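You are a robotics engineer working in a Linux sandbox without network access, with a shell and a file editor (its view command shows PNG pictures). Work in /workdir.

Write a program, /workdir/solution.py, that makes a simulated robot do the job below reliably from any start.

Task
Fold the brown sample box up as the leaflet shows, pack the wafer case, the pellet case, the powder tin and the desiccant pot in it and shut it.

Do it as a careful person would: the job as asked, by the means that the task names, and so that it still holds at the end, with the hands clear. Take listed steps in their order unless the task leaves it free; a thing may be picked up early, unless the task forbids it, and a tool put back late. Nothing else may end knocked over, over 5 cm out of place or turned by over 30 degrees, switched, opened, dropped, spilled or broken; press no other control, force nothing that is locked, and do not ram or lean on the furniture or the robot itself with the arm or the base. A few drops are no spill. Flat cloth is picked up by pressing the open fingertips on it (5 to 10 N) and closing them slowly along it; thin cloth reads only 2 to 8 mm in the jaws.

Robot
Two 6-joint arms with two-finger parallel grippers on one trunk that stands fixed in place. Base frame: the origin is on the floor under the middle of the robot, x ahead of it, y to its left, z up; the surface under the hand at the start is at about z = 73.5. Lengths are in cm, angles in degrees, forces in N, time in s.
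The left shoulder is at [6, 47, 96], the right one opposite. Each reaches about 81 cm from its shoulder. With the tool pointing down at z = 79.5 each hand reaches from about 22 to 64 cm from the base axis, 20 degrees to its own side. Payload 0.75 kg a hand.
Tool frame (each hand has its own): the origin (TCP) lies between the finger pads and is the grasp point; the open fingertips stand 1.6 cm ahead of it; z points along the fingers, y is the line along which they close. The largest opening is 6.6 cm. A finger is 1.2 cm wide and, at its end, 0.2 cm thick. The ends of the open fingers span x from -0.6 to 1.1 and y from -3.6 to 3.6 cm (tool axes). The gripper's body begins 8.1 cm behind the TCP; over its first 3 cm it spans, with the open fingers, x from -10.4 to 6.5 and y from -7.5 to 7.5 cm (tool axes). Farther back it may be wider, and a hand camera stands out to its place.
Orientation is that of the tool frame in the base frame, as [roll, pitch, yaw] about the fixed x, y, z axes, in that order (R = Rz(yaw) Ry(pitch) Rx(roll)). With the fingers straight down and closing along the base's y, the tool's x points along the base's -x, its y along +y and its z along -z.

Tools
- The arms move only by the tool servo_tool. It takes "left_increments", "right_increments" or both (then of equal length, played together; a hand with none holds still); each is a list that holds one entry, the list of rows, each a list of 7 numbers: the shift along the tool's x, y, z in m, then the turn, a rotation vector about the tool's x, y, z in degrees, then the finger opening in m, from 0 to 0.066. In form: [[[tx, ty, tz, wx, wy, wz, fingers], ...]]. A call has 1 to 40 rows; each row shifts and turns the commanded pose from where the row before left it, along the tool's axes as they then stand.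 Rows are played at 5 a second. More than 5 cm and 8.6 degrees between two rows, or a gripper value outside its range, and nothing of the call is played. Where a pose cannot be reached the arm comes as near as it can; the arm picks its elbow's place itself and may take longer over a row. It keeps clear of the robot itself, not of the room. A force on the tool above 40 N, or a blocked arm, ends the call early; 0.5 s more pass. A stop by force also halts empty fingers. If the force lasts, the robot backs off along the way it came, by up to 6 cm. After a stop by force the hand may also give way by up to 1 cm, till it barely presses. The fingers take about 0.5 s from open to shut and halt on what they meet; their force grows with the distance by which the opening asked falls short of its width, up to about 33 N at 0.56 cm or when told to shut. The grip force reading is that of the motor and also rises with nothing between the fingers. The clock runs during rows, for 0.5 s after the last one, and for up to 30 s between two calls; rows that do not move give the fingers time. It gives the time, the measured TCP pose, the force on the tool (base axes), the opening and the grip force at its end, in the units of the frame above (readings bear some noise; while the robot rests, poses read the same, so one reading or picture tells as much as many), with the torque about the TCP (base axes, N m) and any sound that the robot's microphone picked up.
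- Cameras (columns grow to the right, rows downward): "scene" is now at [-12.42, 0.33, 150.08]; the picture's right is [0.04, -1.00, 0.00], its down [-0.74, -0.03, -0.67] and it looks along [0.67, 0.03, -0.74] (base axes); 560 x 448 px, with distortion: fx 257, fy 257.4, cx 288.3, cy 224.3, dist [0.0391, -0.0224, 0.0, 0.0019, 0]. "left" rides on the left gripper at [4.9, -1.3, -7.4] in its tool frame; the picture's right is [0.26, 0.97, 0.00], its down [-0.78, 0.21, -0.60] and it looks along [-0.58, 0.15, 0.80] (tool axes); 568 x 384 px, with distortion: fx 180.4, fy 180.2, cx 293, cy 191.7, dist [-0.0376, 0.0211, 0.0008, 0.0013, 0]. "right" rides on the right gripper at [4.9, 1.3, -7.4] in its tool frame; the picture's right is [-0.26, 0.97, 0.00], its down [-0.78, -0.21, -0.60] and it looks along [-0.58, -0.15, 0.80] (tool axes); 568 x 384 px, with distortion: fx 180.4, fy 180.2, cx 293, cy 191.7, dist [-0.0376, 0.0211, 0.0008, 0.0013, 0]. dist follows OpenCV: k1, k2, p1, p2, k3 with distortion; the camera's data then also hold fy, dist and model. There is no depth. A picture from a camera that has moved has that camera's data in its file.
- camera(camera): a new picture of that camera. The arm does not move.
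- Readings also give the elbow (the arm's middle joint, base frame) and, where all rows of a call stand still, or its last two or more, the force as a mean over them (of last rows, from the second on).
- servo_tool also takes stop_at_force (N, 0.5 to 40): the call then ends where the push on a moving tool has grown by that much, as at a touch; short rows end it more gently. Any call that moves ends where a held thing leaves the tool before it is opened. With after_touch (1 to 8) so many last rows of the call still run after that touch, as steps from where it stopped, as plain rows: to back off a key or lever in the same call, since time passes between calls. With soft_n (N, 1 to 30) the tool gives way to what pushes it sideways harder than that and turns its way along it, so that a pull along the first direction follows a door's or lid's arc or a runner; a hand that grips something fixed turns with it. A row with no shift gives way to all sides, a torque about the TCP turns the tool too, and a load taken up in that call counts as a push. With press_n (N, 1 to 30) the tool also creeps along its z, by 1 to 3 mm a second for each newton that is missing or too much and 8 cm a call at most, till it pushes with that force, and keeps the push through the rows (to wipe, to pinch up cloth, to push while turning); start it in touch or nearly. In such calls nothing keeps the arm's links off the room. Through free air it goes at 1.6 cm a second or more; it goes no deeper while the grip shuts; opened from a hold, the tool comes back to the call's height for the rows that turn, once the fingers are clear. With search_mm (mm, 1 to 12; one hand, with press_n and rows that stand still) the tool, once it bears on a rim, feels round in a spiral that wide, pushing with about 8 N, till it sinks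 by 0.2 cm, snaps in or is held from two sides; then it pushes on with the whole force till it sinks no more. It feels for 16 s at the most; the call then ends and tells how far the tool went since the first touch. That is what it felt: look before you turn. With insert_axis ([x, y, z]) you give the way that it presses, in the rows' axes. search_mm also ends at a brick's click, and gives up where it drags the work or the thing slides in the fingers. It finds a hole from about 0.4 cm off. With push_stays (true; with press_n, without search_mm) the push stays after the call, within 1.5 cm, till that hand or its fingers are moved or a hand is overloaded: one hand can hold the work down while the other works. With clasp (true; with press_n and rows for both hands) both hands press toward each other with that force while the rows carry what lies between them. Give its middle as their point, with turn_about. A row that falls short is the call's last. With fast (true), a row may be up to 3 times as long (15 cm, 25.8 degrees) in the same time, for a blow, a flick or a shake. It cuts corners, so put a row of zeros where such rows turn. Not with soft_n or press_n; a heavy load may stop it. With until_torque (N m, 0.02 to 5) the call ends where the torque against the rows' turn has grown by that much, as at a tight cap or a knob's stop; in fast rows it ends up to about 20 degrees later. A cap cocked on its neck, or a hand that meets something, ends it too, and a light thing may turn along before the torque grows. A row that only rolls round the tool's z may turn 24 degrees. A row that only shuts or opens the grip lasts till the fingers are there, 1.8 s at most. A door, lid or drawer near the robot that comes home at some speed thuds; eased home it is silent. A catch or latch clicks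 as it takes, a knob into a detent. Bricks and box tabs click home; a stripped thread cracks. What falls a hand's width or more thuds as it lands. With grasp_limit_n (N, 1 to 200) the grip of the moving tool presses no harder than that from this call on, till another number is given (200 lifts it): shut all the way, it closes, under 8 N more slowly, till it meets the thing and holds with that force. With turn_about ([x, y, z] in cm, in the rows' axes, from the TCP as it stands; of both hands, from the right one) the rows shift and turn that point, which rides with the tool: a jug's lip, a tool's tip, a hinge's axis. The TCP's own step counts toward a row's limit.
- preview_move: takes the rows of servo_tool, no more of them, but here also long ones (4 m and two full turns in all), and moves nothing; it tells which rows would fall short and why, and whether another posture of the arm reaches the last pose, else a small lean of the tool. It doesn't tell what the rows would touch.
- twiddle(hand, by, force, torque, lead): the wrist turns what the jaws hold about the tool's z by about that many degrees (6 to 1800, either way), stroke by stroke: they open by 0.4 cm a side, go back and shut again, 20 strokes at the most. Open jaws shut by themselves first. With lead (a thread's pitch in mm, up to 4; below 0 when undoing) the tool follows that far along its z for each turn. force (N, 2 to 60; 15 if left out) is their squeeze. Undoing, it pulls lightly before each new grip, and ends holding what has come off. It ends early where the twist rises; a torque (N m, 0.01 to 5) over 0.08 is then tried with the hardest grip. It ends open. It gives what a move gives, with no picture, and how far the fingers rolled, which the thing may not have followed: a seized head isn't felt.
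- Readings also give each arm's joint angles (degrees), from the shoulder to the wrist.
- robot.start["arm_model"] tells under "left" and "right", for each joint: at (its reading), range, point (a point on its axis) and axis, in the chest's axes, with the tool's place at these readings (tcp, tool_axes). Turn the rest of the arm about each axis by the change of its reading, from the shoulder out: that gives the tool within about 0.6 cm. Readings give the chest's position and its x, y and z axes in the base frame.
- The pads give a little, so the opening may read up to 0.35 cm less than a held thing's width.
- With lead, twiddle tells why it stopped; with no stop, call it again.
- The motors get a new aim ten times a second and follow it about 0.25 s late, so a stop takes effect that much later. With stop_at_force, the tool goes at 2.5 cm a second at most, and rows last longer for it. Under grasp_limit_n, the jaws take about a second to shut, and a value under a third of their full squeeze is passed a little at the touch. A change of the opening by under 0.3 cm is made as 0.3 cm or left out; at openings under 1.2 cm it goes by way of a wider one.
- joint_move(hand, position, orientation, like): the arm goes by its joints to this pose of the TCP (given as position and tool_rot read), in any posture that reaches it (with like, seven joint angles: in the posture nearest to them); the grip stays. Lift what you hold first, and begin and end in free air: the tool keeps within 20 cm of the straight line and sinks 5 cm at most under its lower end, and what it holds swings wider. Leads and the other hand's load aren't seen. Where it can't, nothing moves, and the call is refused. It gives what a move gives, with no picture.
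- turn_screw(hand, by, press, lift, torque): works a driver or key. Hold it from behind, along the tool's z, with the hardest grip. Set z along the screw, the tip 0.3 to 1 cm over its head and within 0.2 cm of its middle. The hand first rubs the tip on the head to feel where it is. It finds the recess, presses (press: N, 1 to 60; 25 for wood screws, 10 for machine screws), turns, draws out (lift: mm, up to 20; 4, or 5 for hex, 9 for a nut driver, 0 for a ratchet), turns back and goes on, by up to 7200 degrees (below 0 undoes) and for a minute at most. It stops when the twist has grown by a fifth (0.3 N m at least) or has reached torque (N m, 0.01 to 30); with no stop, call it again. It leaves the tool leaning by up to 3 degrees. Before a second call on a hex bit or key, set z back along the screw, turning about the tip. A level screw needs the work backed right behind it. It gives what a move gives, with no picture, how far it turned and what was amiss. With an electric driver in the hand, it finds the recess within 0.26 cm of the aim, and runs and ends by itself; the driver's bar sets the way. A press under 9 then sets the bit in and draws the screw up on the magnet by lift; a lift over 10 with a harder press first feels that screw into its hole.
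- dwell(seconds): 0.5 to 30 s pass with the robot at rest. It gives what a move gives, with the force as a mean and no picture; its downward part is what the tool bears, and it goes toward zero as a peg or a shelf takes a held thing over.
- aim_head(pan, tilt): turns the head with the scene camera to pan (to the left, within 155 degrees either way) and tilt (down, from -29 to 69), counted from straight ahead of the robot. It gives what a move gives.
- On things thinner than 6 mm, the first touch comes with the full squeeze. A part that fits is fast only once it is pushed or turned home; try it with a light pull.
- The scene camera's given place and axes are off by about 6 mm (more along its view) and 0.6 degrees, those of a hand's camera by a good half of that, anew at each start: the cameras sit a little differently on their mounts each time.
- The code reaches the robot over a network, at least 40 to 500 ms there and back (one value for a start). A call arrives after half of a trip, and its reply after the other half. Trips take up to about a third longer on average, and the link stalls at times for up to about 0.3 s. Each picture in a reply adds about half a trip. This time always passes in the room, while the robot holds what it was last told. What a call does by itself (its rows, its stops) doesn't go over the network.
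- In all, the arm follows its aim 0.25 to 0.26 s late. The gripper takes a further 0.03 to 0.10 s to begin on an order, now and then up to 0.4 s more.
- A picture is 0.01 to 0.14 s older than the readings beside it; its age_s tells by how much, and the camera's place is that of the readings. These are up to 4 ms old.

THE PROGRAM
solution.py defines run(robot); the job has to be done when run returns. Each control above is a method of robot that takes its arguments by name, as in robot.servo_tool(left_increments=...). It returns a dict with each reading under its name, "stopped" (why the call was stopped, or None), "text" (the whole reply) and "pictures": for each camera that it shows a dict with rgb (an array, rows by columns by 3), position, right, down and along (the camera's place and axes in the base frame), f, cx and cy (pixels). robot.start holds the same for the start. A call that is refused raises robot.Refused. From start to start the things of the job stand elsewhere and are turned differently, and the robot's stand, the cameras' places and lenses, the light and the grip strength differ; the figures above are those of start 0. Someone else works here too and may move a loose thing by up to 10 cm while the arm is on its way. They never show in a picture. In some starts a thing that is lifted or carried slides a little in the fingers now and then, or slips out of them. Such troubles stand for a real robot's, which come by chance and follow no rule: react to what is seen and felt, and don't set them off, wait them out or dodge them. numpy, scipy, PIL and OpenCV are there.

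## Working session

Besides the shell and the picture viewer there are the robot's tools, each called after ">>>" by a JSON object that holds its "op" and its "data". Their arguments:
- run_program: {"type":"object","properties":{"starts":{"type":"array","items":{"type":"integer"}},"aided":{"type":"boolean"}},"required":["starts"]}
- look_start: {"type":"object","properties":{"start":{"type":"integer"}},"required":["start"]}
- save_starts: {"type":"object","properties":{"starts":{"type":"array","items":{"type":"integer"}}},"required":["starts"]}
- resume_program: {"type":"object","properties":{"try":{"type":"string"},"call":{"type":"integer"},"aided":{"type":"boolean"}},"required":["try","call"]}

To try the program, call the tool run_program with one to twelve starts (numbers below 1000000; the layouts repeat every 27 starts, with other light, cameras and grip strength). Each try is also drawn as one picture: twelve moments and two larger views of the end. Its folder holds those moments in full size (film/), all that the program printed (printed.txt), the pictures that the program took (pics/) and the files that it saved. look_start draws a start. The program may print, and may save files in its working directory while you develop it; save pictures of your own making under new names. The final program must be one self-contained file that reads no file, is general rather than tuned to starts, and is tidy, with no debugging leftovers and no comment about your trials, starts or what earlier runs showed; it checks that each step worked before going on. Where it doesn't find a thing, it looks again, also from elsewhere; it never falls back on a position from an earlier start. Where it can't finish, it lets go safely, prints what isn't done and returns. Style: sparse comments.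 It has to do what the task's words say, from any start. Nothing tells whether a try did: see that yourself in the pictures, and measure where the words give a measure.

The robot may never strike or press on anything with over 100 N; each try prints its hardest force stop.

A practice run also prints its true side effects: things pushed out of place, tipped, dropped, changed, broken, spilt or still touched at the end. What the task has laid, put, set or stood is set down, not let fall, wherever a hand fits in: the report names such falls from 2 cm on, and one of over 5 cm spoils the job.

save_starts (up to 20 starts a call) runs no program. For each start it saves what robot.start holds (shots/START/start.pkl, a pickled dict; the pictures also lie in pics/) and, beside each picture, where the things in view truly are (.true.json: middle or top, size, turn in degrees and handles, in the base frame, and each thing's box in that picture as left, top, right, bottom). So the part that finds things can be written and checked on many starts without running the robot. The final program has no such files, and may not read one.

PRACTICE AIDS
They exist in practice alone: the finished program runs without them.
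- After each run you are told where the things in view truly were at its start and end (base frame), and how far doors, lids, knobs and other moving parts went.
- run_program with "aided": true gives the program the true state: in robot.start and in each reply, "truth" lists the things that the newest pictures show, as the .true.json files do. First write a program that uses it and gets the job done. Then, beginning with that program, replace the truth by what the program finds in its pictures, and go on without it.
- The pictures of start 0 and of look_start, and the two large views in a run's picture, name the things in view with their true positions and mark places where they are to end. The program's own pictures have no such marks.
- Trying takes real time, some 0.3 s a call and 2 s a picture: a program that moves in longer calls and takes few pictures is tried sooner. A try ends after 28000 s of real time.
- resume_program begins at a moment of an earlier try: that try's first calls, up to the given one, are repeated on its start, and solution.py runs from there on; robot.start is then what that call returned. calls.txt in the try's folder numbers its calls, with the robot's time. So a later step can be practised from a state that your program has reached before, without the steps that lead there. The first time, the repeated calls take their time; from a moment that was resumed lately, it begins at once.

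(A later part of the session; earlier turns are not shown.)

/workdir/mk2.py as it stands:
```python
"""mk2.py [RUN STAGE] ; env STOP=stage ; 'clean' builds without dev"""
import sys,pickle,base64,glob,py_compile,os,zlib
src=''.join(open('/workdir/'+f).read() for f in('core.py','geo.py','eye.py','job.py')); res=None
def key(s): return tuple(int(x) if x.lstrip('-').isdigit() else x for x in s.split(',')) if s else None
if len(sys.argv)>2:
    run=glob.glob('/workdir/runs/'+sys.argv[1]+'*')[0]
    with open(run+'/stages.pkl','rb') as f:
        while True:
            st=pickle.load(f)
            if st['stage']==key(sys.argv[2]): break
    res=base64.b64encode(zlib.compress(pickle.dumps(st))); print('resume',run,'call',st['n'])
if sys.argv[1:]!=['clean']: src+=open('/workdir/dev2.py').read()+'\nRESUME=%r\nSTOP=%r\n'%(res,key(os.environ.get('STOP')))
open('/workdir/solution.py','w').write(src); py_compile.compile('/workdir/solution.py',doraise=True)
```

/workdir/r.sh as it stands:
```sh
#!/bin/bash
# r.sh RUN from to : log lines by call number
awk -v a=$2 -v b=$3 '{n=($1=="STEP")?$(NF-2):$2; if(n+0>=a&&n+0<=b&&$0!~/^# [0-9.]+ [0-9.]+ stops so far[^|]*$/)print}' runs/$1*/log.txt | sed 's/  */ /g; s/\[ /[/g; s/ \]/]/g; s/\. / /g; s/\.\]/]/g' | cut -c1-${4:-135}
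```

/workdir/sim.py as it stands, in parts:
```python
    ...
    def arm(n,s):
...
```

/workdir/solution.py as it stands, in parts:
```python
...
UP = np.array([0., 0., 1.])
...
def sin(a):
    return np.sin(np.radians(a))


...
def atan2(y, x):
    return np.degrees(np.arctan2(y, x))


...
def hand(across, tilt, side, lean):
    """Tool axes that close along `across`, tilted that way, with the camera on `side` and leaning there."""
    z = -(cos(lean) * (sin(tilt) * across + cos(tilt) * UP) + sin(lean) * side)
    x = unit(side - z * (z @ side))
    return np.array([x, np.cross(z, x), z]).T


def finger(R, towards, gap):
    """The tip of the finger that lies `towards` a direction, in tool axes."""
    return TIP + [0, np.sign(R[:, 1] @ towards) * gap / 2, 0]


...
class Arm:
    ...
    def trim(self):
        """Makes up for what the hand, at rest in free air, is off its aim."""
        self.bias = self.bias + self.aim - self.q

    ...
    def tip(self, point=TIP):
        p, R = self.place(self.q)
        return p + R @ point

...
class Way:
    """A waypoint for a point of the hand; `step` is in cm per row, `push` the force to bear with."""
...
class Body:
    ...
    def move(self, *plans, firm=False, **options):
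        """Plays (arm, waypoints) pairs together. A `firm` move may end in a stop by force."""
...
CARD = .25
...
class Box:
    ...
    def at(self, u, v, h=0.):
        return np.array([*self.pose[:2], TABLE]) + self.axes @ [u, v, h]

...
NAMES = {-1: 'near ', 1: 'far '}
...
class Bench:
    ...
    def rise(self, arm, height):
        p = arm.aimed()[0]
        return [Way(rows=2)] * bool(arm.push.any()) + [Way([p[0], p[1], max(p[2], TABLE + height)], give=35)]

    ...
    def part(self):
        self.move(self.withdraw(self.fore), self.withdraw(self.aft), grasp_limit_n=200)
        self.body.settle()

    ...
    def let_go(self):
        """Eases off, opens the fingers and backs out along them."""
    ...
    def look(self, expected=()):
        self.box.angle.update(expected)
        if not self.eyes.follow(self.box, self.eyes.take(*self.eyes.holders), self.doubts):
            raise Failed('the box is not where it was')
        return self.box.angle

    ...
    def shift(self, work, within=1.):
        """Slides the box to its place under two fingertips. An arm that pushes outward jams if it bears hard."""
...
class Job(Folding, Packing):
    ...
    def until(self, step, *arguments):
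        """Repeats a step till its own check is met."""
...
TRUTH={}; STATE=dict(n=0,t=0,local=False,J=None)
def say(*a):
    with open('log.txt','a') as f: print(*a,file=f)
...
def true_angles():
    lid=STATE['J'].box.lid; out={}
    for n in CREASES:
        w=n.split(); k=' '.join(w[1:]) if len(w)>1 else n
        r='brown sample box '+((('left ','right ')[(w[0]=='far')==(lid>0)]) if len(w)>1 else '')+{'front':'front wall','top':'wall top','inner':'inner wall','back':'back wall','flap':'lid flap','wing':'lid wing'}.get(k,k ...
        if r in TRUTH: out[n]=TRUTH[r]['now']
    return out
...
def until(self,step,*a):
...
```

```bash
cd /workdir && f(){ ./r.sh $1 $2 $3 200 | sed -E 's/ [0-9.]+ ([lr]) aim/ \1/; s/push \[[^]]*\] //'; }; f 037_start54 56 68; f 037_start54 148 157; f 037_start54 176 184; f 037_start54 392 402;  f 037_start58 359 367
```

```text
LOOK 56 3 0.95 [44.2 3.1 -0.1] d [0.1 0.3 0.9] nS=0/0 nFE=3/0 nBE=0/-0
STEP pinch_up 37 call 56 t 97.5
  57 l [-10.12 -5.5 1.12] err [-0.03 -0.12 -0.3] F [1 -2 2] gap 6.6 0.1 z 0.51 1.12
  58 l [-10.12 -5.5 0.32] err [-0.02 -0.01 -0.01] F [0 -0 20] gap 6.58 0.0 z -0.02 0.63
  59 l [-10.12 -5.52 0.25] err [-0 -0.01 -0.02] F [-4 7 21] gap 6.58 0.0 z 0.26 0.21
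  60 l [-10.12 -5.56 0.14] err [-0.02 0.02 0.06] F [2 -4 13] gap 6.6 0.1 z 0.15 0.26
  61 l [-10.14 -5.57 0.16] err [0 -0.02 -0.02] F [5 -6 10] gap 6.6 0.1 z 0.03 0.25
  62 l [-10.14 -5.57 0.16] err [0.11 -0.05 -0.01] F [-2 1 8] gap 6.16 4.5 z 0.03 0.25
  63 l [-9.63 -5.63 1.76] err [0.34 -0.19 -0.38] F [-1 2 13] gap 4.53 0.1 z 2.47 0.30
  64 l [-10.77 -5.82 4.42] err [-0.22 -0.32 -0.53] F [9 -9 -3] gap 6.44 0.1 z 5.50 2.29
  65 l [-4.19 -12 12] err [-0.13 -0.01 -0.2] F [8 -4 -4] gap 6.44 0.0 z 13.00 10.60
  65 r [-4.1 24 12] err [0.09 0.12 -0.07] F [1 0 -1] gap 0.0 26.4 z 11.93 11.93
LOOK 68 3 0.93 [44 3.2 0.1] d [0.1 0.3 0.1] nS=0/0 nFE=1/0 nBE=0/0
STEP pinch_up 37 call 68 t 122.6
LOOK 148 3 0.94 [44.6 2.6 -0.1] d [0.1 0.2 0.9] nS=6/6 nFE=0/0 nBE=0/0
STEP pinch_up 37 call 148 t 290.6
  149 l [-10.12 -5.5 1.12] err [-0.12 -0.15 -0.44] F [1 -1 3] gap 6.49 0.1 z 0.38 0.97
  150 l [-10.12 -5.5 0.32] err [-0.09 -0.18 -0.05] F [-1 3 20] gap 6.49 0.1 z -0.03 0.57
  151 l [-10.19 -5.69 0.24] err [0.01 0.01 0.06] F [-4 5 18] gap 6.49 0.0 z 0.33 0.28
  152 l [-10.18 -5.7 0.17] err [-0.08 0.03 -0.01] F [5 -7 10] gap 6.51 0.4 z 0.06 0.26
  153 l [-10.18 -5.7 0.17] err [0.08 -0.03 -0.05] F [3 -3 11] gap 6.0 8.7 z 0.02 0.23
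  154 l [-9.69 -5.74 1.73] err [-0.06 0 -0.1] F [-4 5 16] gap 5.22 4.9 z 2.94 0.31
 : 154 nS=44
  155 l [-11.25 -5.75 4.62] err [-0.12 -0.15 -0.51] F [8 -9 -3] gap 6.49 0.0 z 5.77 2.46
 : 155 nS=18
  156 l [-4.59 -12 12] err [0.07 0.1 -0.1] F [7 -5 -2] gap 6.49 0.1 z 13.10 10.69
  156 r [-4.51 24 12] err [-0.14 -0.01 0.07] F [1 0 -1] gap 0.0 25.5 z 12.07 12.07
LOOK 176 3 0.95 [42.1 6 5.5] d [0.1 0.2 0.5] fS=0/0 fFE=0/0 fBE=0/0
STEP pinch_up 37 call 176 t 357.6
  177 l [10.12 -5.5 1.12] err [-0.14 -0.28 -0.83] F [-12 10 6] gap 6.58 0.1 z 0.66 -0.07
  178 l [10.12 -5.5 0.32] err [-0.11 -0.16 -0.15] F [4 -2 19] gap 6.51 0.1 z 0.48 -0.15
  179 l [9.99 -5.72 0.13] err [0.09 0.02 0.17] F [8 -6 11] gap 6.6 0.0 z 0.25 0.35
  180 l [10.08 -5.68 0.08] err [-0.04 0.07 -0.01] F [-8 6 17] gap 6.6 0.0 z 0.22 -0.06
  181 l [10.08 -5.68 0.08] err [0.18 0.01 -0.01] F [7 -4 17] gap 5.87 5.4 z 0.21 -0.06
  182 l [9.85 -5.67 1.72] err [-0.7 -0.03 -0.35] F [4 -6 7] gap 4.37 0.1 z 0.29 2.45
  183 l [10.62 -5.71 4.42] err [-0.82 0.11 -0.46] F [2 -2 -6] gap 6.49 0.0 z 2.34 5.58
  184 l [-0.95 -12 12] err [-0.26 -0.03 0.04] F [7 -5 -3] gap 6.49 0.1 z 13.26 10.81
  184 r [-4.39 24 12] err [-0.17 0.02 -0.24] F [5 4 -2] gap 0.0 25.8 z 11.76 11.76
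LOOK 392 3 0.93 [41.7 12 -4.5] d [-0 0.2 0.5] nS=85/91 fFE=84/90 fW=0/1
STEP pinch_up 37 call 392 t 860.3
  393 r [9.09 23 1.09] err [-0.13 0.12 -0.53] F [1 0 2] gap 6.14 0.1 z 0.26 0.88
  394 r [9.09 23 0.29] err [-0.13 0.11 -0.12] F [-1 -1 21] gap 6.05 0.0 z -0.14 0.49
  395 r [8.94 23.12 0.14] err [-0.01 -0.02 0.03] F [5 5 11] gap 6.14 0.5 z 0.19 0.15
  396 r [8.93 23.11 0.06] err [-0 0.02 -0.1] F [-6 -5 18] gap 6.14 0.1 z -0.13 0.06
  397 r [8.93 23.14 0.02] err [-0.02 -0.05 0.05] F [8 7 11] gap 6.14 0.0 z 0.02 0.12
  398 r [8.91 23.1 0.04] err [0.04 0.03 -0.03] F [-7 -5 18] gap 6.16 0.7 z -0.07 0.11
  399 r [8.91 23.1 0.04] err [-0.14 0 -0.02] F [-4 -3 18] gap 5.7 9.6 z -0.09 0.13
  400 r [8.48 23.1 1.37] err [-0.67 -0.07 -0.43] F [1 5 10] gap 3.56 0.1 z 1.69 0.19
  401 r [9.29 23.05 3.98] err [-0.26 0.07 -0.66] F [1 1 -5] gap 5.5 0.1 z 4.49 2.15
  402 l [-2.61 -12 12] err [0.16 -0.05 -0.49] F [7 -2 -2] gap 0.0 26.0 z 11.51 11.51
  402 r [0.7 30 12] err [0.06 -0.12 -0.02] F [8 5 -2] gap 5.5 0.1 z 10.94 13.02
LOOK 359 3 0.95 [44.6 -16.2 0.9] d [-0.3 0 -0.1] nFE=84/90 nW=0/1 fFE=82/90
STEP pinch_up 37 call 359 t 795.8
  360 l [-9.09 23 1.09] err [0.14 0.38 -0.38] F [1 -0 2] gap 6.18 0.1 z 0.43 1.00
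  361 l [-9.09 23 0.29] err [-0.05 0.29 -0.09] F [-4 4 21] gap 6.18 0.2 z -0.08 0.50
  362 l [-9.13 23.3 0.19] err [-0.09 0.01 -0.04] F [-4 6 19] gap 6.18 0.1 z 0.19 0.12
  363 l [-9.21 23.31 0.07] err [0 -0.03 0.02] F [2 -4 13] gap 6.18 0.1 z 0.04 0.13
  364 l [-9.21 23.31 0.07] err [0.13 0.05 -0.02] F [1 -2 11] gap 5.56 5.3 z -0.01 0.10
  365 l [-8.79 23.35 1.34] err [0.42 0.17 -0.36] F [-2 2 14] gap 3.75 0.0 z 1.81 0.17
  366 l [-9.86 23.52 4.01] err [-0.11 0.17 -0.67] F [10 -9 -4] gap 5.54 0.0 z 4.60 2.08
  367 l [-4.14 30 12] err [-0 0.03 -0.19] F [7 -5 -3] gap 5.54 0.0 z 12.84 10.78
  367 r [-4.76 -12 12] err [-0.17 0.28 -0.67] F [-6 -1 1] gap 0.0 22.8 z 11.33 11.33
```

```bash
cd /workdir && sed -i "s#^open('/workdir/solution.py','w')#if os.environ.get('X'): src+=open('/workdir/'+os.environ['X']).read()\nopen('/workdir/solution.py','w')#" mk2.py && cat > x1.py <<'EOF'

def trial(self,arm,name,hinge,out,side,length,limit,inward,P,delta):
    hinge, out, side = self.box.at(*hinge), self.box.axes @ [*out, 0], self.box.axes @ [*side, 0]
    gap, press = min(6.6, length + 2.2), -P * UP
    R, beside = hand(out, 5.5, side, 0), hinge + (length + .45) * out
    outer, inner = finger(R, out, gap), finger(R, -out, gap)
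    self.move((arm, self.rise(arm, 4) + [Way(beside + 4 * UP, R, gap, point=outer), Way(beside + 1.6 * UP, point=outer), Way(beside + .8 * UP, step=.4, point=outer)]),grasp_limit_n=200)
    arm.trim()
    self.move((arm, [Way(beside, step=.3, point=outer), Way(push=press, rows=4, point=outer)]))
    table, tilt = arm.tip(outer), -.5
    foot = table - gap * out + CARD * UP
    for _ in range(3):
        self.move((arm, [Way(foot, hand(out, tilt, side, 0), push=press, rows=3, point=inner)]))
        foot, excess = arm.tip(inner), arm.tip(outer)[2] - table[2] - delta
        if abs(excess) < .05: break
        tilt += atan2(excess, gap)
    press=press-inward*out; msg=[]
    def rec():
        o,i=(arm.tip(finger(R,s*out,arm.opening)) for s in(1,-1)); a=true_angles()[name]; t=TRUTH['brown sample box']['centre']
        msg.append('%.2f/%.0f z%.2f e%.2f b%.1f'%(arm.opening,arm.grip,o[2]-table[2],length*sin(a),(np.array(t)-self.box.at(0,0))@out))
    self.move((arm, [Way(gap=length - .4, push=press), Way(push=press, rows=5)]), grasp_limit_n=limit); rec()
    inner = finger(R, -out, arm.opening); foot=arm.tip(inner)
    for t in -1.5,-7.5:
        self.move((arm, [Way(foot, hand(out, t, side, 0), push=press, rows=3, point=inner)])); rec()
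    self.move((arm, [Way(push=press, rows=10, point=inner)])); rec()
    self.move((arm, [Way(push=press / 4, rows=2, point=inner), Way(gap=length + 1.6, point=inner), Way(foot + UP + .4 * out, point=inner), Way(foot + 3 * UP + 1.5 * out, rows=2, point=inner)]))
    say('TRIAL',name[0],limit,inward,P,delta,'|',' | '.join(msg))
    t=TRUTH['brown sample box']; d=np.r_[t['centre'][:2],t['yaw']]; d[2]=(d[2]+90)%180-90
    self.box.pose=d+self.off; arm.bias=np.zeros(6)
def xrun(self):
    for s in self.calibrate,self.make_room,self.ready: self.until(s)
    self.shift('near side')
    for s in -1,1:
        if s>0: self.part(); self.look(); self.shift('walls')
        t=TRUTH['brown sample box']; d=np.r_[t['centre'][:2],t['yaw']]; d[2]=(d[2]+90)%180-90; self.off=self.box.pose-d
        for v in (7,0,16,.1),(12,0,16,.1),(7,5,16,.1),(12,5,16,.1),(18,5,16,.1),(12,5,16,.02):
            try: trial(self,self.fore,NAMES[s]+'side',(8.1*s,-4),(s,0),(0,-1),4.85,*v)
            except Failed as e: say('TRIAL',v,str(e)[:40]); self.let_go(); self.part(); self.look()
Job.run=xrun
EOF
X=x1.py python3 mk2.py && python3 sim2.py 0 | tail -3; grep -a "TRIAL\|CRASH" /tmp/m0/log.txt | head -3
```

```text
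END 0 260 48
TRIAL n 7 0 16 0.1 | 5.89/7 z0.09 e0.01 b0.0 | 5.74/7 z0.38 e0.28 b0.0 | 5.56/7 z0.97 e0.84 b0.0 | 5.25/7 z0.95 e0.75 b0.0
TRIAL n 12 0 16 0.1 | 5.24/12 z0.10 e0.06 b0.0 | 4.53/5 z0.36 e0.28 b0.0 | 4.42/-2 z0.83 e0.18 b0.0 | 4.43/-1 z0.83 e0.07 b0.0
TRIAL n 7 5 16 0.1 | 5.22/7 z0.10 e0.02 b-0.5 | 5.13/7 z0.36 e0.25 b-0.5 | 5.04/7 z0.90 e0.75 b-0.6 | 4.52/5 z0.85 e0.56 b-0.5
```

>>> {"op": "run_program", "data": {"starts": [54,69], "aided": true}}

```text
start 54: the program ran to its end; ended at 372 s after 187 calls; force stops 0; side effects: none; picture: runs/038_start54/film.png
truly, at the start (base frame, cm): brown sample box middle [45.7, 13.6, 73.6], turned -169.0 degrees; wafer case middle [57.3, 34.9, 74.4], turned 119.0 degrees; brown sample box inside top [45.8, 13.4, 73.8], turned -169.0 degrees; pellet case middle [50.2, 45.5, 74.4], turned 161.0 degrees; powder tin middle [55.1, -35.3, 74.5], turned -173.0 degrees; desiccant pot middle [42.0, -20.1, 74.5], turned 95.0 degrees; brown sample box inner wall middle [42.7, 28.8, 73.6], turned to 0.0 degrees (shut 90.0, open 0.0); brown sample box wall top middle [43.3, 26.1, 73.6], turned to -0.0 degrees (shut 90.0, open 0.0); brown sample box front wall middle [43.8, 23.4, 73.6], turned to -0.0 degrees (shut 90.0, open 0.0); brown sample box left front ear middle [54.1, 25.6, 73.6], turned to -0.0 degrees (shut 90.0, open 0.0); brown sample box right front ear middle [33.4, 21.6, 73.6], turned to -0.0 degrees (shut 90.0, open 0.0); brown sample box right back ear middle [37.3, 1.7, 73.6], turned to 0.0 degrees (shut 90.0, open 0.0); brown sample box right lid wing middle [40.2, -7.8, 73.6], turned to 0.0 degrees (shut 90.0, open 0.0); brown sample box left side middle [56.1, 15.6,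 73.6], turned to -0.0 degrees (shut 90.0, open 0.0); brown sample box right side middle [35.4, 11.5, 73.6], turned to -0.0 degrees (shut 90.0, open 0.0); brown sample box lid middle [49.5, -5.7, 73.6], turned to 0.0 degrees (shut 90.0, open 0.0)
truly, at the end (base frame, cm): brown sample box middle [39.5, 5.2, 73.7], turned -172.0 degrees; wafer case middle [57.3, 34.9, 74.4], turned 119.0 degrees; brown sample box inside top [39.5, 5.1, 73.8], turned -172.0 degrees; pellet case middle [50.2, 45.5, 74.4], turned 161.0 degrees; powder tin middle [55.1, -35.3, 74.5], turned -173.0 degrees; desiccant pot middle [39.2, -36.8, 74.5], turned 79.0 degrees; brown sample box left side middle [50.0, 6.6, 73.7], turned to 0.0 degrees (shut 90.0, open 0.0); brown sample box left front ear middle [48.6, 16.8, 73.7], turned to 0.5 degrees (shut 90.0, open 0.0); brown sample box front wall middle [38.1, 15.2, 73.7], turned to 0.0 degrees (shut 90.0, open 0.0); brown sample box left back ear middle [51.3, -3.3, 73.7], turned to 0.5 degrees (shut 90.0, open 0.0); brown sample box lid middle [42.1, -14.2, 73.7], turned to -0.0 degrees (shut 90.0, open 0.0); brown sample box lid flap middle [43.3, -23.2, 73.7], turned to 0.3 degrees (shut 90.0, open 0.0); brown sample box wall top middle [37.8, 17.9, 73.7], turned to 0.6 degrees (shut 90.0, open 0.0); brown sample box right lid wing middle [32.7, -15.8, 73.7], turned to 0.5 degrees (shut 90.0, open 0.0); brown sample box inner wall middle [37.4, 20.6, 73.7], turned to -0.0 degrees (shut 90.0, open 0.0); brown sample box back wall middle [40.8, -4.8, 73.7], turned to -0.0 degrees (shut 90.0, open 0.0)
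truly, parts that move: brown sample box inner wall turns from 90 (shut) to 0 (open) degrees: 0 at the start, 0 to 0 on the way, -0 at the end; brown sample box wall top turns from 90 (shut) to 0 (open) degrees: -0 at the start, -0 to 1.2 on the way, 0.6 at the end; brown sample box front wall turns from 90 (shut) to 0 (open) degrees: -0 at the start, -0.1 to 0.6 on the way, 0 at the end; brown sample box left front ear turns from 90 (shut) to 0 (open) degrees: -0 at the start, -0 to 0.6 on the way, 0.5 at the end; brown sample box right front ear turns from 90 (shut) to 0 (open) degrees: -0 at the start, -0 to 0.2 on the way, 0.2 at the end; brown sample box right back ear turns from 90 (shut) to 0 (open) degrees: 0 at the start, 0 to 0.1 on the way, 0 at the end; brown sample box right lid wing turns from 90 (shut) to 0 (open) degrees: 0 at the start, 0 to 0.5 on the way, 0.5 at the end; brown sample box left side turns from 90 (shut) to 0 (open) degrees: -0 at the start, -0.2 to 12.9 on the way, 0 at the end
Trying again: the desiccant pot is not where it was

start 69: the program ran to its end; ended at 354 s after 179 calls; force stops 0; side effects: none; picture: runs/038_start69/film.png
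truly, at the start (base frame, cm): brown sample box middle [40.6, 3.1, 73.6], turned 9.0 degrees; wafer case middle [54.0, 37.8, 74.4], turned 139.0 degrees; brown sample box inside top [40.5, 3.2, 73.8], turned 9.0 degrees; pellet case middle [41.7, 45.6, 74.4], turned 145.0 degrees; powder tin middle [70.8, -23.6, 74.5], turned 25.0 degrees; desiccant pot middle [34.7, -21.2, 74.5], turned -125.0 degrees; brown sample box lid flap middle [35.9, 31.4, 73.6], turned to 0.0 degrees (shut 90.0, open 0.0); brown sample box right lid wing middle [46.8, 24.3, 73.6], turned to 0.0 degrees (shut 90.0, open 0.0); brown sample box lid middle [37.4, 22.4, 73.6], turned to 0.0 degrees (shut 90.0, open 0.0); brown sample box left front ear middle [31.8, -8.7, 73.6], turned to -0.0 degrees (shut 90.0, open 0.0); brown sample box left side middle [30.1, 1.4, 73.6], turned to 0.0 degrees (shut 90.0, open 0.0); brown sample box left lid wing middle [28.0, 21.2, 73.6], turned to 0.0 degrees (shut 90.0, open 0.0); brown sample box back wall middle [38.9, 13.0, 73.6], turned to -0.0 degrees (shut 90.0, open 0.0); brown sample box right back ear middle [49.4, 14.6, 73.6], turned to 0.0 degrees (shut 90.0, open 0.0); brown sample box front wall middle [42.2, -6.9, 73.6], turned to -0.0 degrees (shut 90.0, open 0.0); brown sample box wall top middle [42.6, -9.6, 73.6], turned to -0.0 degrees (shut 90.0, open 0.0)
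truly, at the end (base frame, cm): brown sample box middle [40.2, -5.4, 73.7], turned -6.0 degrees; wafer case middle [54.0, 37.8, 74.4], turned 139.0 degrees; brown sample box inside top [40.2, -5.3, 73.8], turned -6.0 degrees; pellet case middle [41.7, 45.6, 74.4], turned 145.0 degrees; powder tin middle [70.8, -23.6, 74.5], turned 25.0 degrees; desiccant pot middle [37.9, -34.0, 74.5], turned -146.0 degrees; brown sample box right side middle [50.7, -6.5, 73.7], turned to 0.0 degrees (shut 90.0, open 0.0); brown sample box right front ear middle [49.6, -16.7, 73.7], turned to 0.4 degrees (shut 90.0, open 0.0); brown sample box front wall middle [39.1, -15.4, 73.7], turned to 0.4 degrees (shut 90.0, open 0.0); brown sample box lid middle [42.3, 14.1, 73.7], turned to 0.0 degrees (shut 90.0, open 0.0); brown sample box lid flap middle [43.3, 23.1, 73.7], turned to 0.3 degrees (shut 90.0, open 0.0); brown sample box right back ear middle [51.8, 3.4, 73.7], turned to 0.5 degrees (shut 90.0, open 0.0); brown sample box left lid wing middle [32.9, 15.4, 73.7], turned to 0.5 degrees (shut 90.0, open 0.0); brown sample box wall top middle [38.9, -18.2, 73.7], turned to 0.6 degrees (shut 90.0, open 0.0); brown sample box inner wall middle [38.6, -20.8, 73.7], turned to -0.1 degrees (shut 90.0, open 0.0); brown sample box right lid wing middle [51.8, 13.4, 73.7], turned to 0.6 degrees (shut 90.0, open 0.0)
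truly, parts that move: brown sample box lid flap turns from 90 (shut) to 0 (open) degrees: 0 at the start, 0 to 0.3 on the way, 0.3 at the end; brown sample box right lid wing turns from 90 (shut) to 0 (open) degrees: 0 at the start, 0 to 0.6 on the way, 0.6 at the end; brown sample box lid turns from 90 (shut) to 0 (open) degrees: 0 at the start, -0.1 to 0.2 on the way, 0 at the end; brown sample box left front ear turns from 90 (shut) to 0 (open) degrees: -0 at the start, -0 to 0.3 on the way, 0.3 at the end; brown sample box left side turns from 90 (shut) to 0 (open) degrees: 0 at the start, 0 to 10.1 on the way, 0.3 at the end; brown sample box left lid wing turns from 90 (shut) to 0 (open) degrees: 0 at the start, 0 to 0.5 on the way, 0.5 at the end; brown sample box back wall turns from 90 (shut) to 0 (open) degrees: -0 at the start, -0.2 to 0.1 on the way, 0 at the end; brown sample box right back ear turns from 90 (shut) to 0 (open) degrees: 0 at the start, 0 to 0.5 on the way, 0.5 at the end
```

```bash
cd /workdir; grep -ah "TRIAL\|CRASH" runs/038_start*/log.txt | sed 's/TRIAL //'
```

```text
n 7 0 16 0.1 | 5.89/5 z0.04 e0.02 b0.1 | 5.89/4 z0.35 e0.33 b0.1 | 5.82/7 z0.97 e0.95 b0.1 | 5.82/7 z1.01 e0.96 b0.1
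n 12 0 16 0.1 | 6.14/10 z0.14 e0.00 b0.2 | 6.00/10 z0.52 e0.41 b0.1 | 5.98/9 z1.09 e1.07 b0.1 | 5.96/10 z1.10 e1.08 b0.1
n 7 5 16 0.1 | 5.36/4 z0.01 e0.03 b-0.8 | 5.31/7 z0.37 e0.41 b-0.8 | 5.29/6 z0.95 e0.96 b-0.8 | 5.29/6 z0.91 e0.97 b-0.8
n 12 5 16 0.1 | 4.69/2 z0.10 e0.03 b-0.9 | 4.53/6 z0.48 e0.39 b-1.0 | 4.53/6 z0.92 e0.86 b-1.0 | 4.53/6 z0.89 e0.88 b-1.0
n 18 5 16 0.1 | 4.58/3 z0.15 e0.01 b-0.8 | 4.55/3 z0.44 e0.34 b-0.9 | 4.55/3 z0.94 e0.80 b-0.9 | 4.55/2 z0.90 e0.80 b-0.9
n 12 5 16 0.02 | 5.06/9 z0.09 e0.04 b-0.6 | 4.78/10 z0.43 e0.48 b-0.8 | 4.76/10 z0.92 e0.95 b-0.8 | 4.76/9 z0.92 e0.96 b-0.8
f 7 0 16 0.1 | 5.87/5 z-0.00 e0.02 b0.0 | 5.87/4 z0.42 e0.38 b0.0 | 5.82/8 z1.04 e0.95 b0.0 | 5.80/8 z0.94 e0.96 b0.0
f 12 0 16 0.1 | 5.93/10 z0.01 e0.00 b-0.1 | 5.91/10 z0.50 e0.46 b-0.2 | 5.84/10 z1.11 e1.02 b-0.2 | 5.84/10 z1.14 e1.04 b-0.2
f 7 5 16 0.1 | 6.28/8 z0.07 e0.01 b0.0 | 6.21/6 z0.29 e0.15 b0.0 | 6.16/5 z0.92 e0.81 b0.0 | 6.16/4 z0.98 e0.81 b0.0
f 12 5 16 0.1 | 6.05/10 z0.08 e0.00 b-0.1 | 6.03/10 z0.61 e0.46 b-0.2 | 5.93/8 z1.11 e1.03 b-0.4 | 5.87/10 z1.16 e0.97 b-0.5
f 18 5 16 0.1 | 5.91/16 z0.05 e0.00 b-0.2 | 4.60/6 z0.46 e0.14 b-1.0 | 4.35/0 z0.76 e0.03 b-1.2 | 4.35/0 z0.87 e0.03 b-1.2
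f 12 5 16 0.02 | 5.84/10 z0.03 e0.03 b0.1 | 5.82/10 z0.41 e0.46 b0.1 | 5.77/9 z1.10 e1.08 b0.1 | 5.75/9 z1.04 e1.08 b0.0
n 7 0 16 0.1 | 6.04/8 z0.07 e-0.00 b0.6 | 5.93/5 z0.39 e0.36 b0.6 | 5.42/0 z0.96 e0.00 b0.6 | 4.52/0 z0.87 e0.01 b0.8
n 12 0 16 0.1 | 5.73/10 z0.08 e0.02 b0.6 | 5.69/9 z0.43 e0.32 b0.6 | 4.45/0 z0.89 e0.05 b0.8 | 4.45/0 z0.88 e0.05 b0.8
n 7 5 16 0.1 | 4.80/6 z0.11 e0.04 b-0.6 | 4.56/5 z0.36 e0.36 b-0.7 | 4.56/5 z0.89 e0.85 b-0.7 | 4.56/5 z0.85 e0.85 b-0.7
n 12 5 16 0.1 | 4.68/2 z0.07 e0.03 b-0.7 | 4.56/6 z0.34 e0.32 b-0.8 | 4.56/6 z0.83 e0.83 b-0.8 | 4.56/6 z0.84 e0.83 b-0.8
n 18 5 16 0.1 | 4.52/2 z0.10 e0.02 b-0.7 | 4.52/2 z0.43 e0.40 b-0.7 | 4.52/2 z0.96 e0.83 b-0.7 | 4.52/1 z0.96 e0.83 b-0.8
n 12 5 16 0.02 | 4.56/6 z0.05 e0.04 b-0.8 | 4.56/5 z0.39 e0.37 b-0.8 | 4.56/5 z0.83 e0.85 b-0.9 | 4.56/5 z0.87 e0.85 b-0.9
f 7 0 16 0.1 | 6.01/9 z-0.05 e0.02 b-0.4 | 5.97/8 z0.32 e0.38 b-0.4 | 5.93/7 z0.96 e1.02 b-0.4 | 5.93/7 z1.02 e1.03 b-0.4
f 12 0 16 0.1 | 5.85/10 z-0.01 e0.00 b-0.3 | 5.81/10 z0.30 e0.36 b-0.3 | 5.77/10 z0.95 e0.99 b-0.3 | 5.77/9 z0.96 e1.01 b-0.3
f 7 5 16 0.1 | 5.97/9 z0.02 e-0.00 b-0.5 | 5.93/8 z0.32 e0.33 b-0.5 | 5.89/7 z0.93 e0.94 b-0.5 | 5.89/8 z0.89 e0.95 b-0.5
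f 12 5 16 0.1 | 6.20/10 z0.11 e-0.00 b-0.5 | 6.20/10 z0.36 e0.35 b-0.5 | 6.16/9 z1.06 e1.01 b-0.6 | 6.16/10 z1.07 e1.01 b-0.6
f 18 5 16 0.1 | 5.81/16 z0.04 e0.01 b-0.3 | 4.64/7 z0.35 e0.25 b-0.8 | 4.64/7 z0.83 e0.72 b-0.8 | 4.64/7 z0.79 e0.73 b-0.9
f 12 5 16 0.02 | 6.01/9 z0.11 e0.01 b-0.3 | 5.89/10 z0.48 e0.39 b-0.4 | 5.81/10 z1.09 e1.05 b-0.4 | 5.81/10 z1.02 e1.04 b-0.5
```

```bash
cd /workdir && wc -l core.py geo.py eye.py job.py x1.py && cat core.py
```

```text
  265 core.py
  103 geo.py
  299 eye.py
  758 job.py
   39 x1.py
 1464 total
import copy
import itertools

import cv2
import numpy as np
from scipy.linalg import block_diag
from scipy.spatial import ConvexHull
from scipy.spatial.transform import Rotation

TABLE = 73.5
UP = np.array([0., 0., 1.])
TIP = np.array([.3, 0., 1.6])


def unit(v):
    v = np.asarray(v, float)
    return v / np.linalg.norm(v, axis=-1, keepdims=True)


def turn(axis, degrees=None):
    """Rotation about an axis, or by a rotation vector in degrees."""
    v = np.asarray(axis, float) if degrees is None else unit(axis) * degrees
    return cv2.Rodrigues(np.radians(v))[0]


def rx(a):
    return turn([a, 0, 0])


def ry(a):
    return turn([0, a, 0])


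def rz(a):
    return turn([0, 0, a])


def rotvec(R):
    return Rotation.from_matrix(R).as_rotvec(degrees=True)


def sin(a):
    return np.sin(np.radians(a))


def cos(a):
    return np.cos(np.radians(a))


def atan2(y, x):
    return np.degrees(np.arctan2(y, x))


def wrap(a):
    return (a + 180) % 360 - 180


def hand(across, tilt, side, lean):
    """Tool axes that close along `across`, tilted that way, with the camera on `side` and leaning there."""
    z = -(cos(lean) * (sin(tilt) * across + cos(tilt) * UP) + sin(lean) * side)
    x = unit(side - z * (z @ side))
    return np.array([x, np.cross(z, x), z]).T


def finger(R, towards, gap):
    """The tip of the finger that lies `towards` a direction, in tool axes."""
    return TIP + [0, np.sign(R[:, 1] @ towards) * gap / 2, 0]


DOWN = np.diag([-1., 1., -1.])


class Failed(Exception):
    pass


# ---------------------------------------------------------------- arms

LOW = np.array([-175, -104, 14, -175, 13, -175.])
HIGH = np.array([175, 70, 178, 175, 126, 175.])
STIFFNESS = np.array([1.35, 5.5, 5.5, 1.15, 2.5, 0.2])      # N m per degree
SAG = np.array([0, 0.6, 0.2, 0, 0.2, 0])
DEAD_BAND = np.array([0.03, 0.62, 0.4, 0.25, 0.28, 0.1])
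UPPER_ARM, FOREARM, HAND = np.array([5.955, 0, 30]), 30., 19.97
TRUNK = 25.      # an upright hand has to stay ahead of this
LEANS = np.array([[0, 0, 0]] + [[a * cos(b), a * sin(b), 0] for a in range(2, 41, 2) for b in range(0, 360, 30)])


class Arm:
    """One arm. `error` holds its joint offsets, camera mount and base offset, as seen by its camera."""

    def __init__(self, name, reading):
        self.name = name
        self.sign = -1 if name == 'left' else 1
        self.shoulder = np.array([6., -47. * self.sign, 96.])
        self.error = np.zeros(18)
        self.read(reading)
        self.halted()

    def read(self, reading):
        n = self.name
        self.read_pose = (np.array(reading[n + '_position'], float),
                          Rotation.from_euler('xyz', reading[n + '_tool_rot'], degrees=True).as_matrix())
        self.q = np.array(reading[n + '_joint angles'], float)[[0, 1, 3, 4, 5, 6]]
        self.force = np.array(reading[n + '_contact_force'], float)
        self.opening, self.grip = reading[n + '_finger_gap'], reading[n + '_grasp_force']

    def halted(self):
        """Counts on from the measured pose, which is only roughly the commanded one."""
        self.sent, self.aim, self.pull, self.adrift = self.read_pose, self.q, self.q, True
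        self.slack, self.bias, self.push = np.zeros(6), np.zeros(6), np.zeros(3)
        self.gap = float(np.clip(self.opening - .6 * (self.grip > 3), 0, 6.6))

    def trim(self):
        """Makes up for what the hand, at rest in free air, is off its aim."""
        self.bias = self.bias + self.aim - self.q

    def chain(self, q):
        """Nominal TCP place and axes, and each joint's axis and a point on it."""
        s = self.sign
        R1 = rz(s * q[0])
        R2 = R1 @ ry(q[1])
        R3 = R2 @ ry(q[2])
        R4 = R3 @ rz(s * q[3])
        R5 = R4 @ ry(q[4])
        elbow = self.shoulder + R2 @ UPPER_ARM
        wrist = elbow + FOREARM * R3[:, 2]
        axes = np.array([s * UP, R1[:, 1], R1[:, 1], s * R3[:, 2], R4[:, 1], s * R5[:, 2]])
        points = np.array([self.shoulder, self.shoulder, elbow, wrist, wrist, wrist])
        return wrist + HAND * R5[:, 2], R5 @ rz(s * q[5]), axes, points

    def place(self, q, error=None):
        """True TCP place and axes at these joint readings."""
        e = self.error if error is None else error
        p, R = self.chain(q + e[:6])[:2]
        B = turn(e[15:])
        return self.shoulder + e[12:15] + B @ (p - self.shoulder), B @ R

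    def joints(self, p, R, near):
        """Joint readings that put the TCP there, in the posture nearest to `near`; None if out of reach."""
        e, s = self.error, self.sign
        B = turn(e[15:]).T
        R = B @ R
        w = B @ (p - self.shoulder - e[12:15]) - HAND * R[:, 2]
        upper = np.linalg.norm(UPPER_ARM)
        c = (w @ w - upper ** 2 - FOREARM ** 2) / (2 * upper * FOREARM)
        if abs(c) > 1:
            return None
        bend, kink, waist = np.degrees(np.arccos(c)), atan2(UPPER_ARM[0], UPPER_ARM[2]), atan2(w[1], w[0])
        q1 = atan2(np.hypot(w[0], w[1]), w[2]) - atan2(FOREARM * sin(bend), upper + FOREARM * c) - kink
        M = (rz(waist) @ ry(q1 + bend + kink)).T @ R
        q3, q4 = s * atan2(M[1, 2], M[0, 2]), np.degrees(np.arccos(np.clip(M[2, 2], -1, 1)))
        q5 = s * atan2(M[2, 1], -M[2, 0])
        options = np.array([[s * waist, q1, bend + kink, q3, q4, q5],
                            [s * waist, q1, bend + kink, q3 + 180, -q4, q5 + 180]]) - e[:6]
        return wrap(options[np.abs(wrap(options - near))[:, 3:5].sum(1).argmin()])

    def reach(self, p, R, point=TIP, give=16):
        """Joints that bring a point of the hand to p, with its axes at most `give` degrees from R; or None."""
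        for lean in LEANS[np.linalg.norm(LEANS, axis=1) <= give + .1]:
            S = turn(lean) @ R
            q = self.joints(p - S @ point, S, self.aim)
            if q is not None and (LOW < q).all() and (q < HIGH).all():
                tcp, axes = self.chain(q)[:2]
                if tcp[0] > TRUNK + 9.5 * max(axes[0, 2], 0):
                    return q

    def tip(self, point=TIP):
        p, R = self.place(self.q)
        return p + R @ point

    def aimed(self, point=TIP):
        p, R = self.place(self.aim)
        return p + R @ point, R

    def row(self, q, push, gap, point):
        """Rows that take the joints to q and bear with `push`, allowing for their give and friction."""
        p, R, axes, points = self.chain(q)
        pull = q + (np.cross(axes, p + R @ point - points) @ push) / 100 / STIFFNESS
        self.slack = np.clip(self.slack + (pull - self.pull) / .15, -1, 1)
        self.aim, self.pull, self.push, self.gap = q, pull, push, gap
        p, R = self.chain(pull - SAG + DEAD_BAND * self.slack + self.bias)[:2]
        p0, R0 = self.sent
        self.sent = (p, R)
        w = rotvec(R0.T @ R)
        n = int(max(np.linalg.norm(p - p0) / 4.95, np.linalg.norm(w) / 8.55)) + 1
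        return [[*((R0 @ turn(w * i / n)).T @ (p - p0) / n / 100), *(w / n), gap / 100] for i in range(n)]

    def rows(self, ways):
        def solve(p, R):
            q = self.reach(p, R, way.point, way.give)
            if q is None:
                raise Failed('the %s hand cannot reach %s' % (self.name, p.round()))
            return q
        out = []
        for way in ways:
            p0, R0 = self.aimed(way.point)
            p1 = p0 if way.p is None else np.asarray(way.p, float)
            q1 = solve(p1, R0 if way.R is None else way.R)
            roll = self.sign * (q1[5] - self.aim[5])
            w = rotvec(R0.T @ self.place(q1)[1] @ rz(-roll))
            f0, f1 = self.push, np.zeros(3) if way.push is None else np.asarray(way.push, float)
            g0, g1 = self.gap, self.gap if way.gap is None else float(np.clip(way.gap, 0, 6.6))
            n = int(max(np.linalg.norm(p1 - p0) / way.step, np.linalg.norm(w + roll * UP) / 7.5, way.rows - .5)) + 1
            for k in np.arange(1, n + 1) / n:
                gap = g0 + (g1 - g0) * k
                if k < 1 and min(abs(gap - self.gap), abs(gap - g1)) < .31:
                    gap = self.gap
                q = solve(p0 + (p1 - p0) * k, R0 @ turn(w * k) @ rz(roll * k))
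                out += self.row(q, f0 + (f1 - f0) * k, gap, way.point)
        return [[float(x) for x in r] for r in out]


class Way:
    """A waypoint for a point of the hand; `step` is in cm per row, `push` the force to bear with."""

    def __init__(self, p=None, R=None, gap=None, push=None, step=3.5, rows=1, point=TIP, give=16):
        self.p, self.R, self.gap, self.push = p, R, gap, push
        self.step, self.rows, self.point, self.give = step, rows, np.asarray(point, float), give


class Body:
    def __init__(self, robot):
        self.robot = robot
        self.arms = self.left, self.right = Arm('left', robot.start), Arm('right', robot.start)
        self.clicks = 0

    def call(self, control, **arguments):
        try:
            reply = getattr(self.robot, control)(**arguments)
        except self.robot.Refused as refusal:
            raise Failed(refusal)
        for arm in self.arms:
            arm.read(reply)
            arm.adrift |= arm.name + ' hand out of reach' in reply['text']
        self.clicks += reply['text'].partition('heard:')[2].split('\n')[0].count('click')
        return reply

    def move(self, *plans, firm=False, **options):
        """Plays (arm, waypoints) pairs together. A `firm` move may end in a stop by force."""
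        planned = {arm: copy.copy(arm) for arm, _ in plans}
        rows = {arm: planned[arm].rows(ways) for arm, ways in plans}
        n = max(map(len, rows.values()))
        for arm, r in rows.items():
            vars(arm).update(vars(planned[arm]))
            r += [[0., 0., 0., 0., 0., 0., arm.gap / 100]] * (n - len(r))
        for i in range(0, n, 40):
            chunks = {arm.name + '_increments': [r[i:i + 40]] for arm, r in rows.items()}
            stopped = self.call('servo_tool', **chunks, **options)['stopped']
            if stopped:
                for arm in self.arms:
                    arm.halted()
                if firm:
                    break
                raise Failed(stopped)

    def settle(self):
        """Makes the commanded poses those that the rows count from; the hands have to be in free air."""
        for arm in self.arms:
            arm.bias = np.zeros(6)
            if arm.adrift:
                p, R = arm.sent
                self.call('joint_move', hand=arm.name, position=p.tolist(), like=np.insert(arm.aim, 2, 0).tolist(),
                          orientation=Rotation.from_matrix(R).as_euler('xyz', degrees=True).tolist())
                arm.adrift = False
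```

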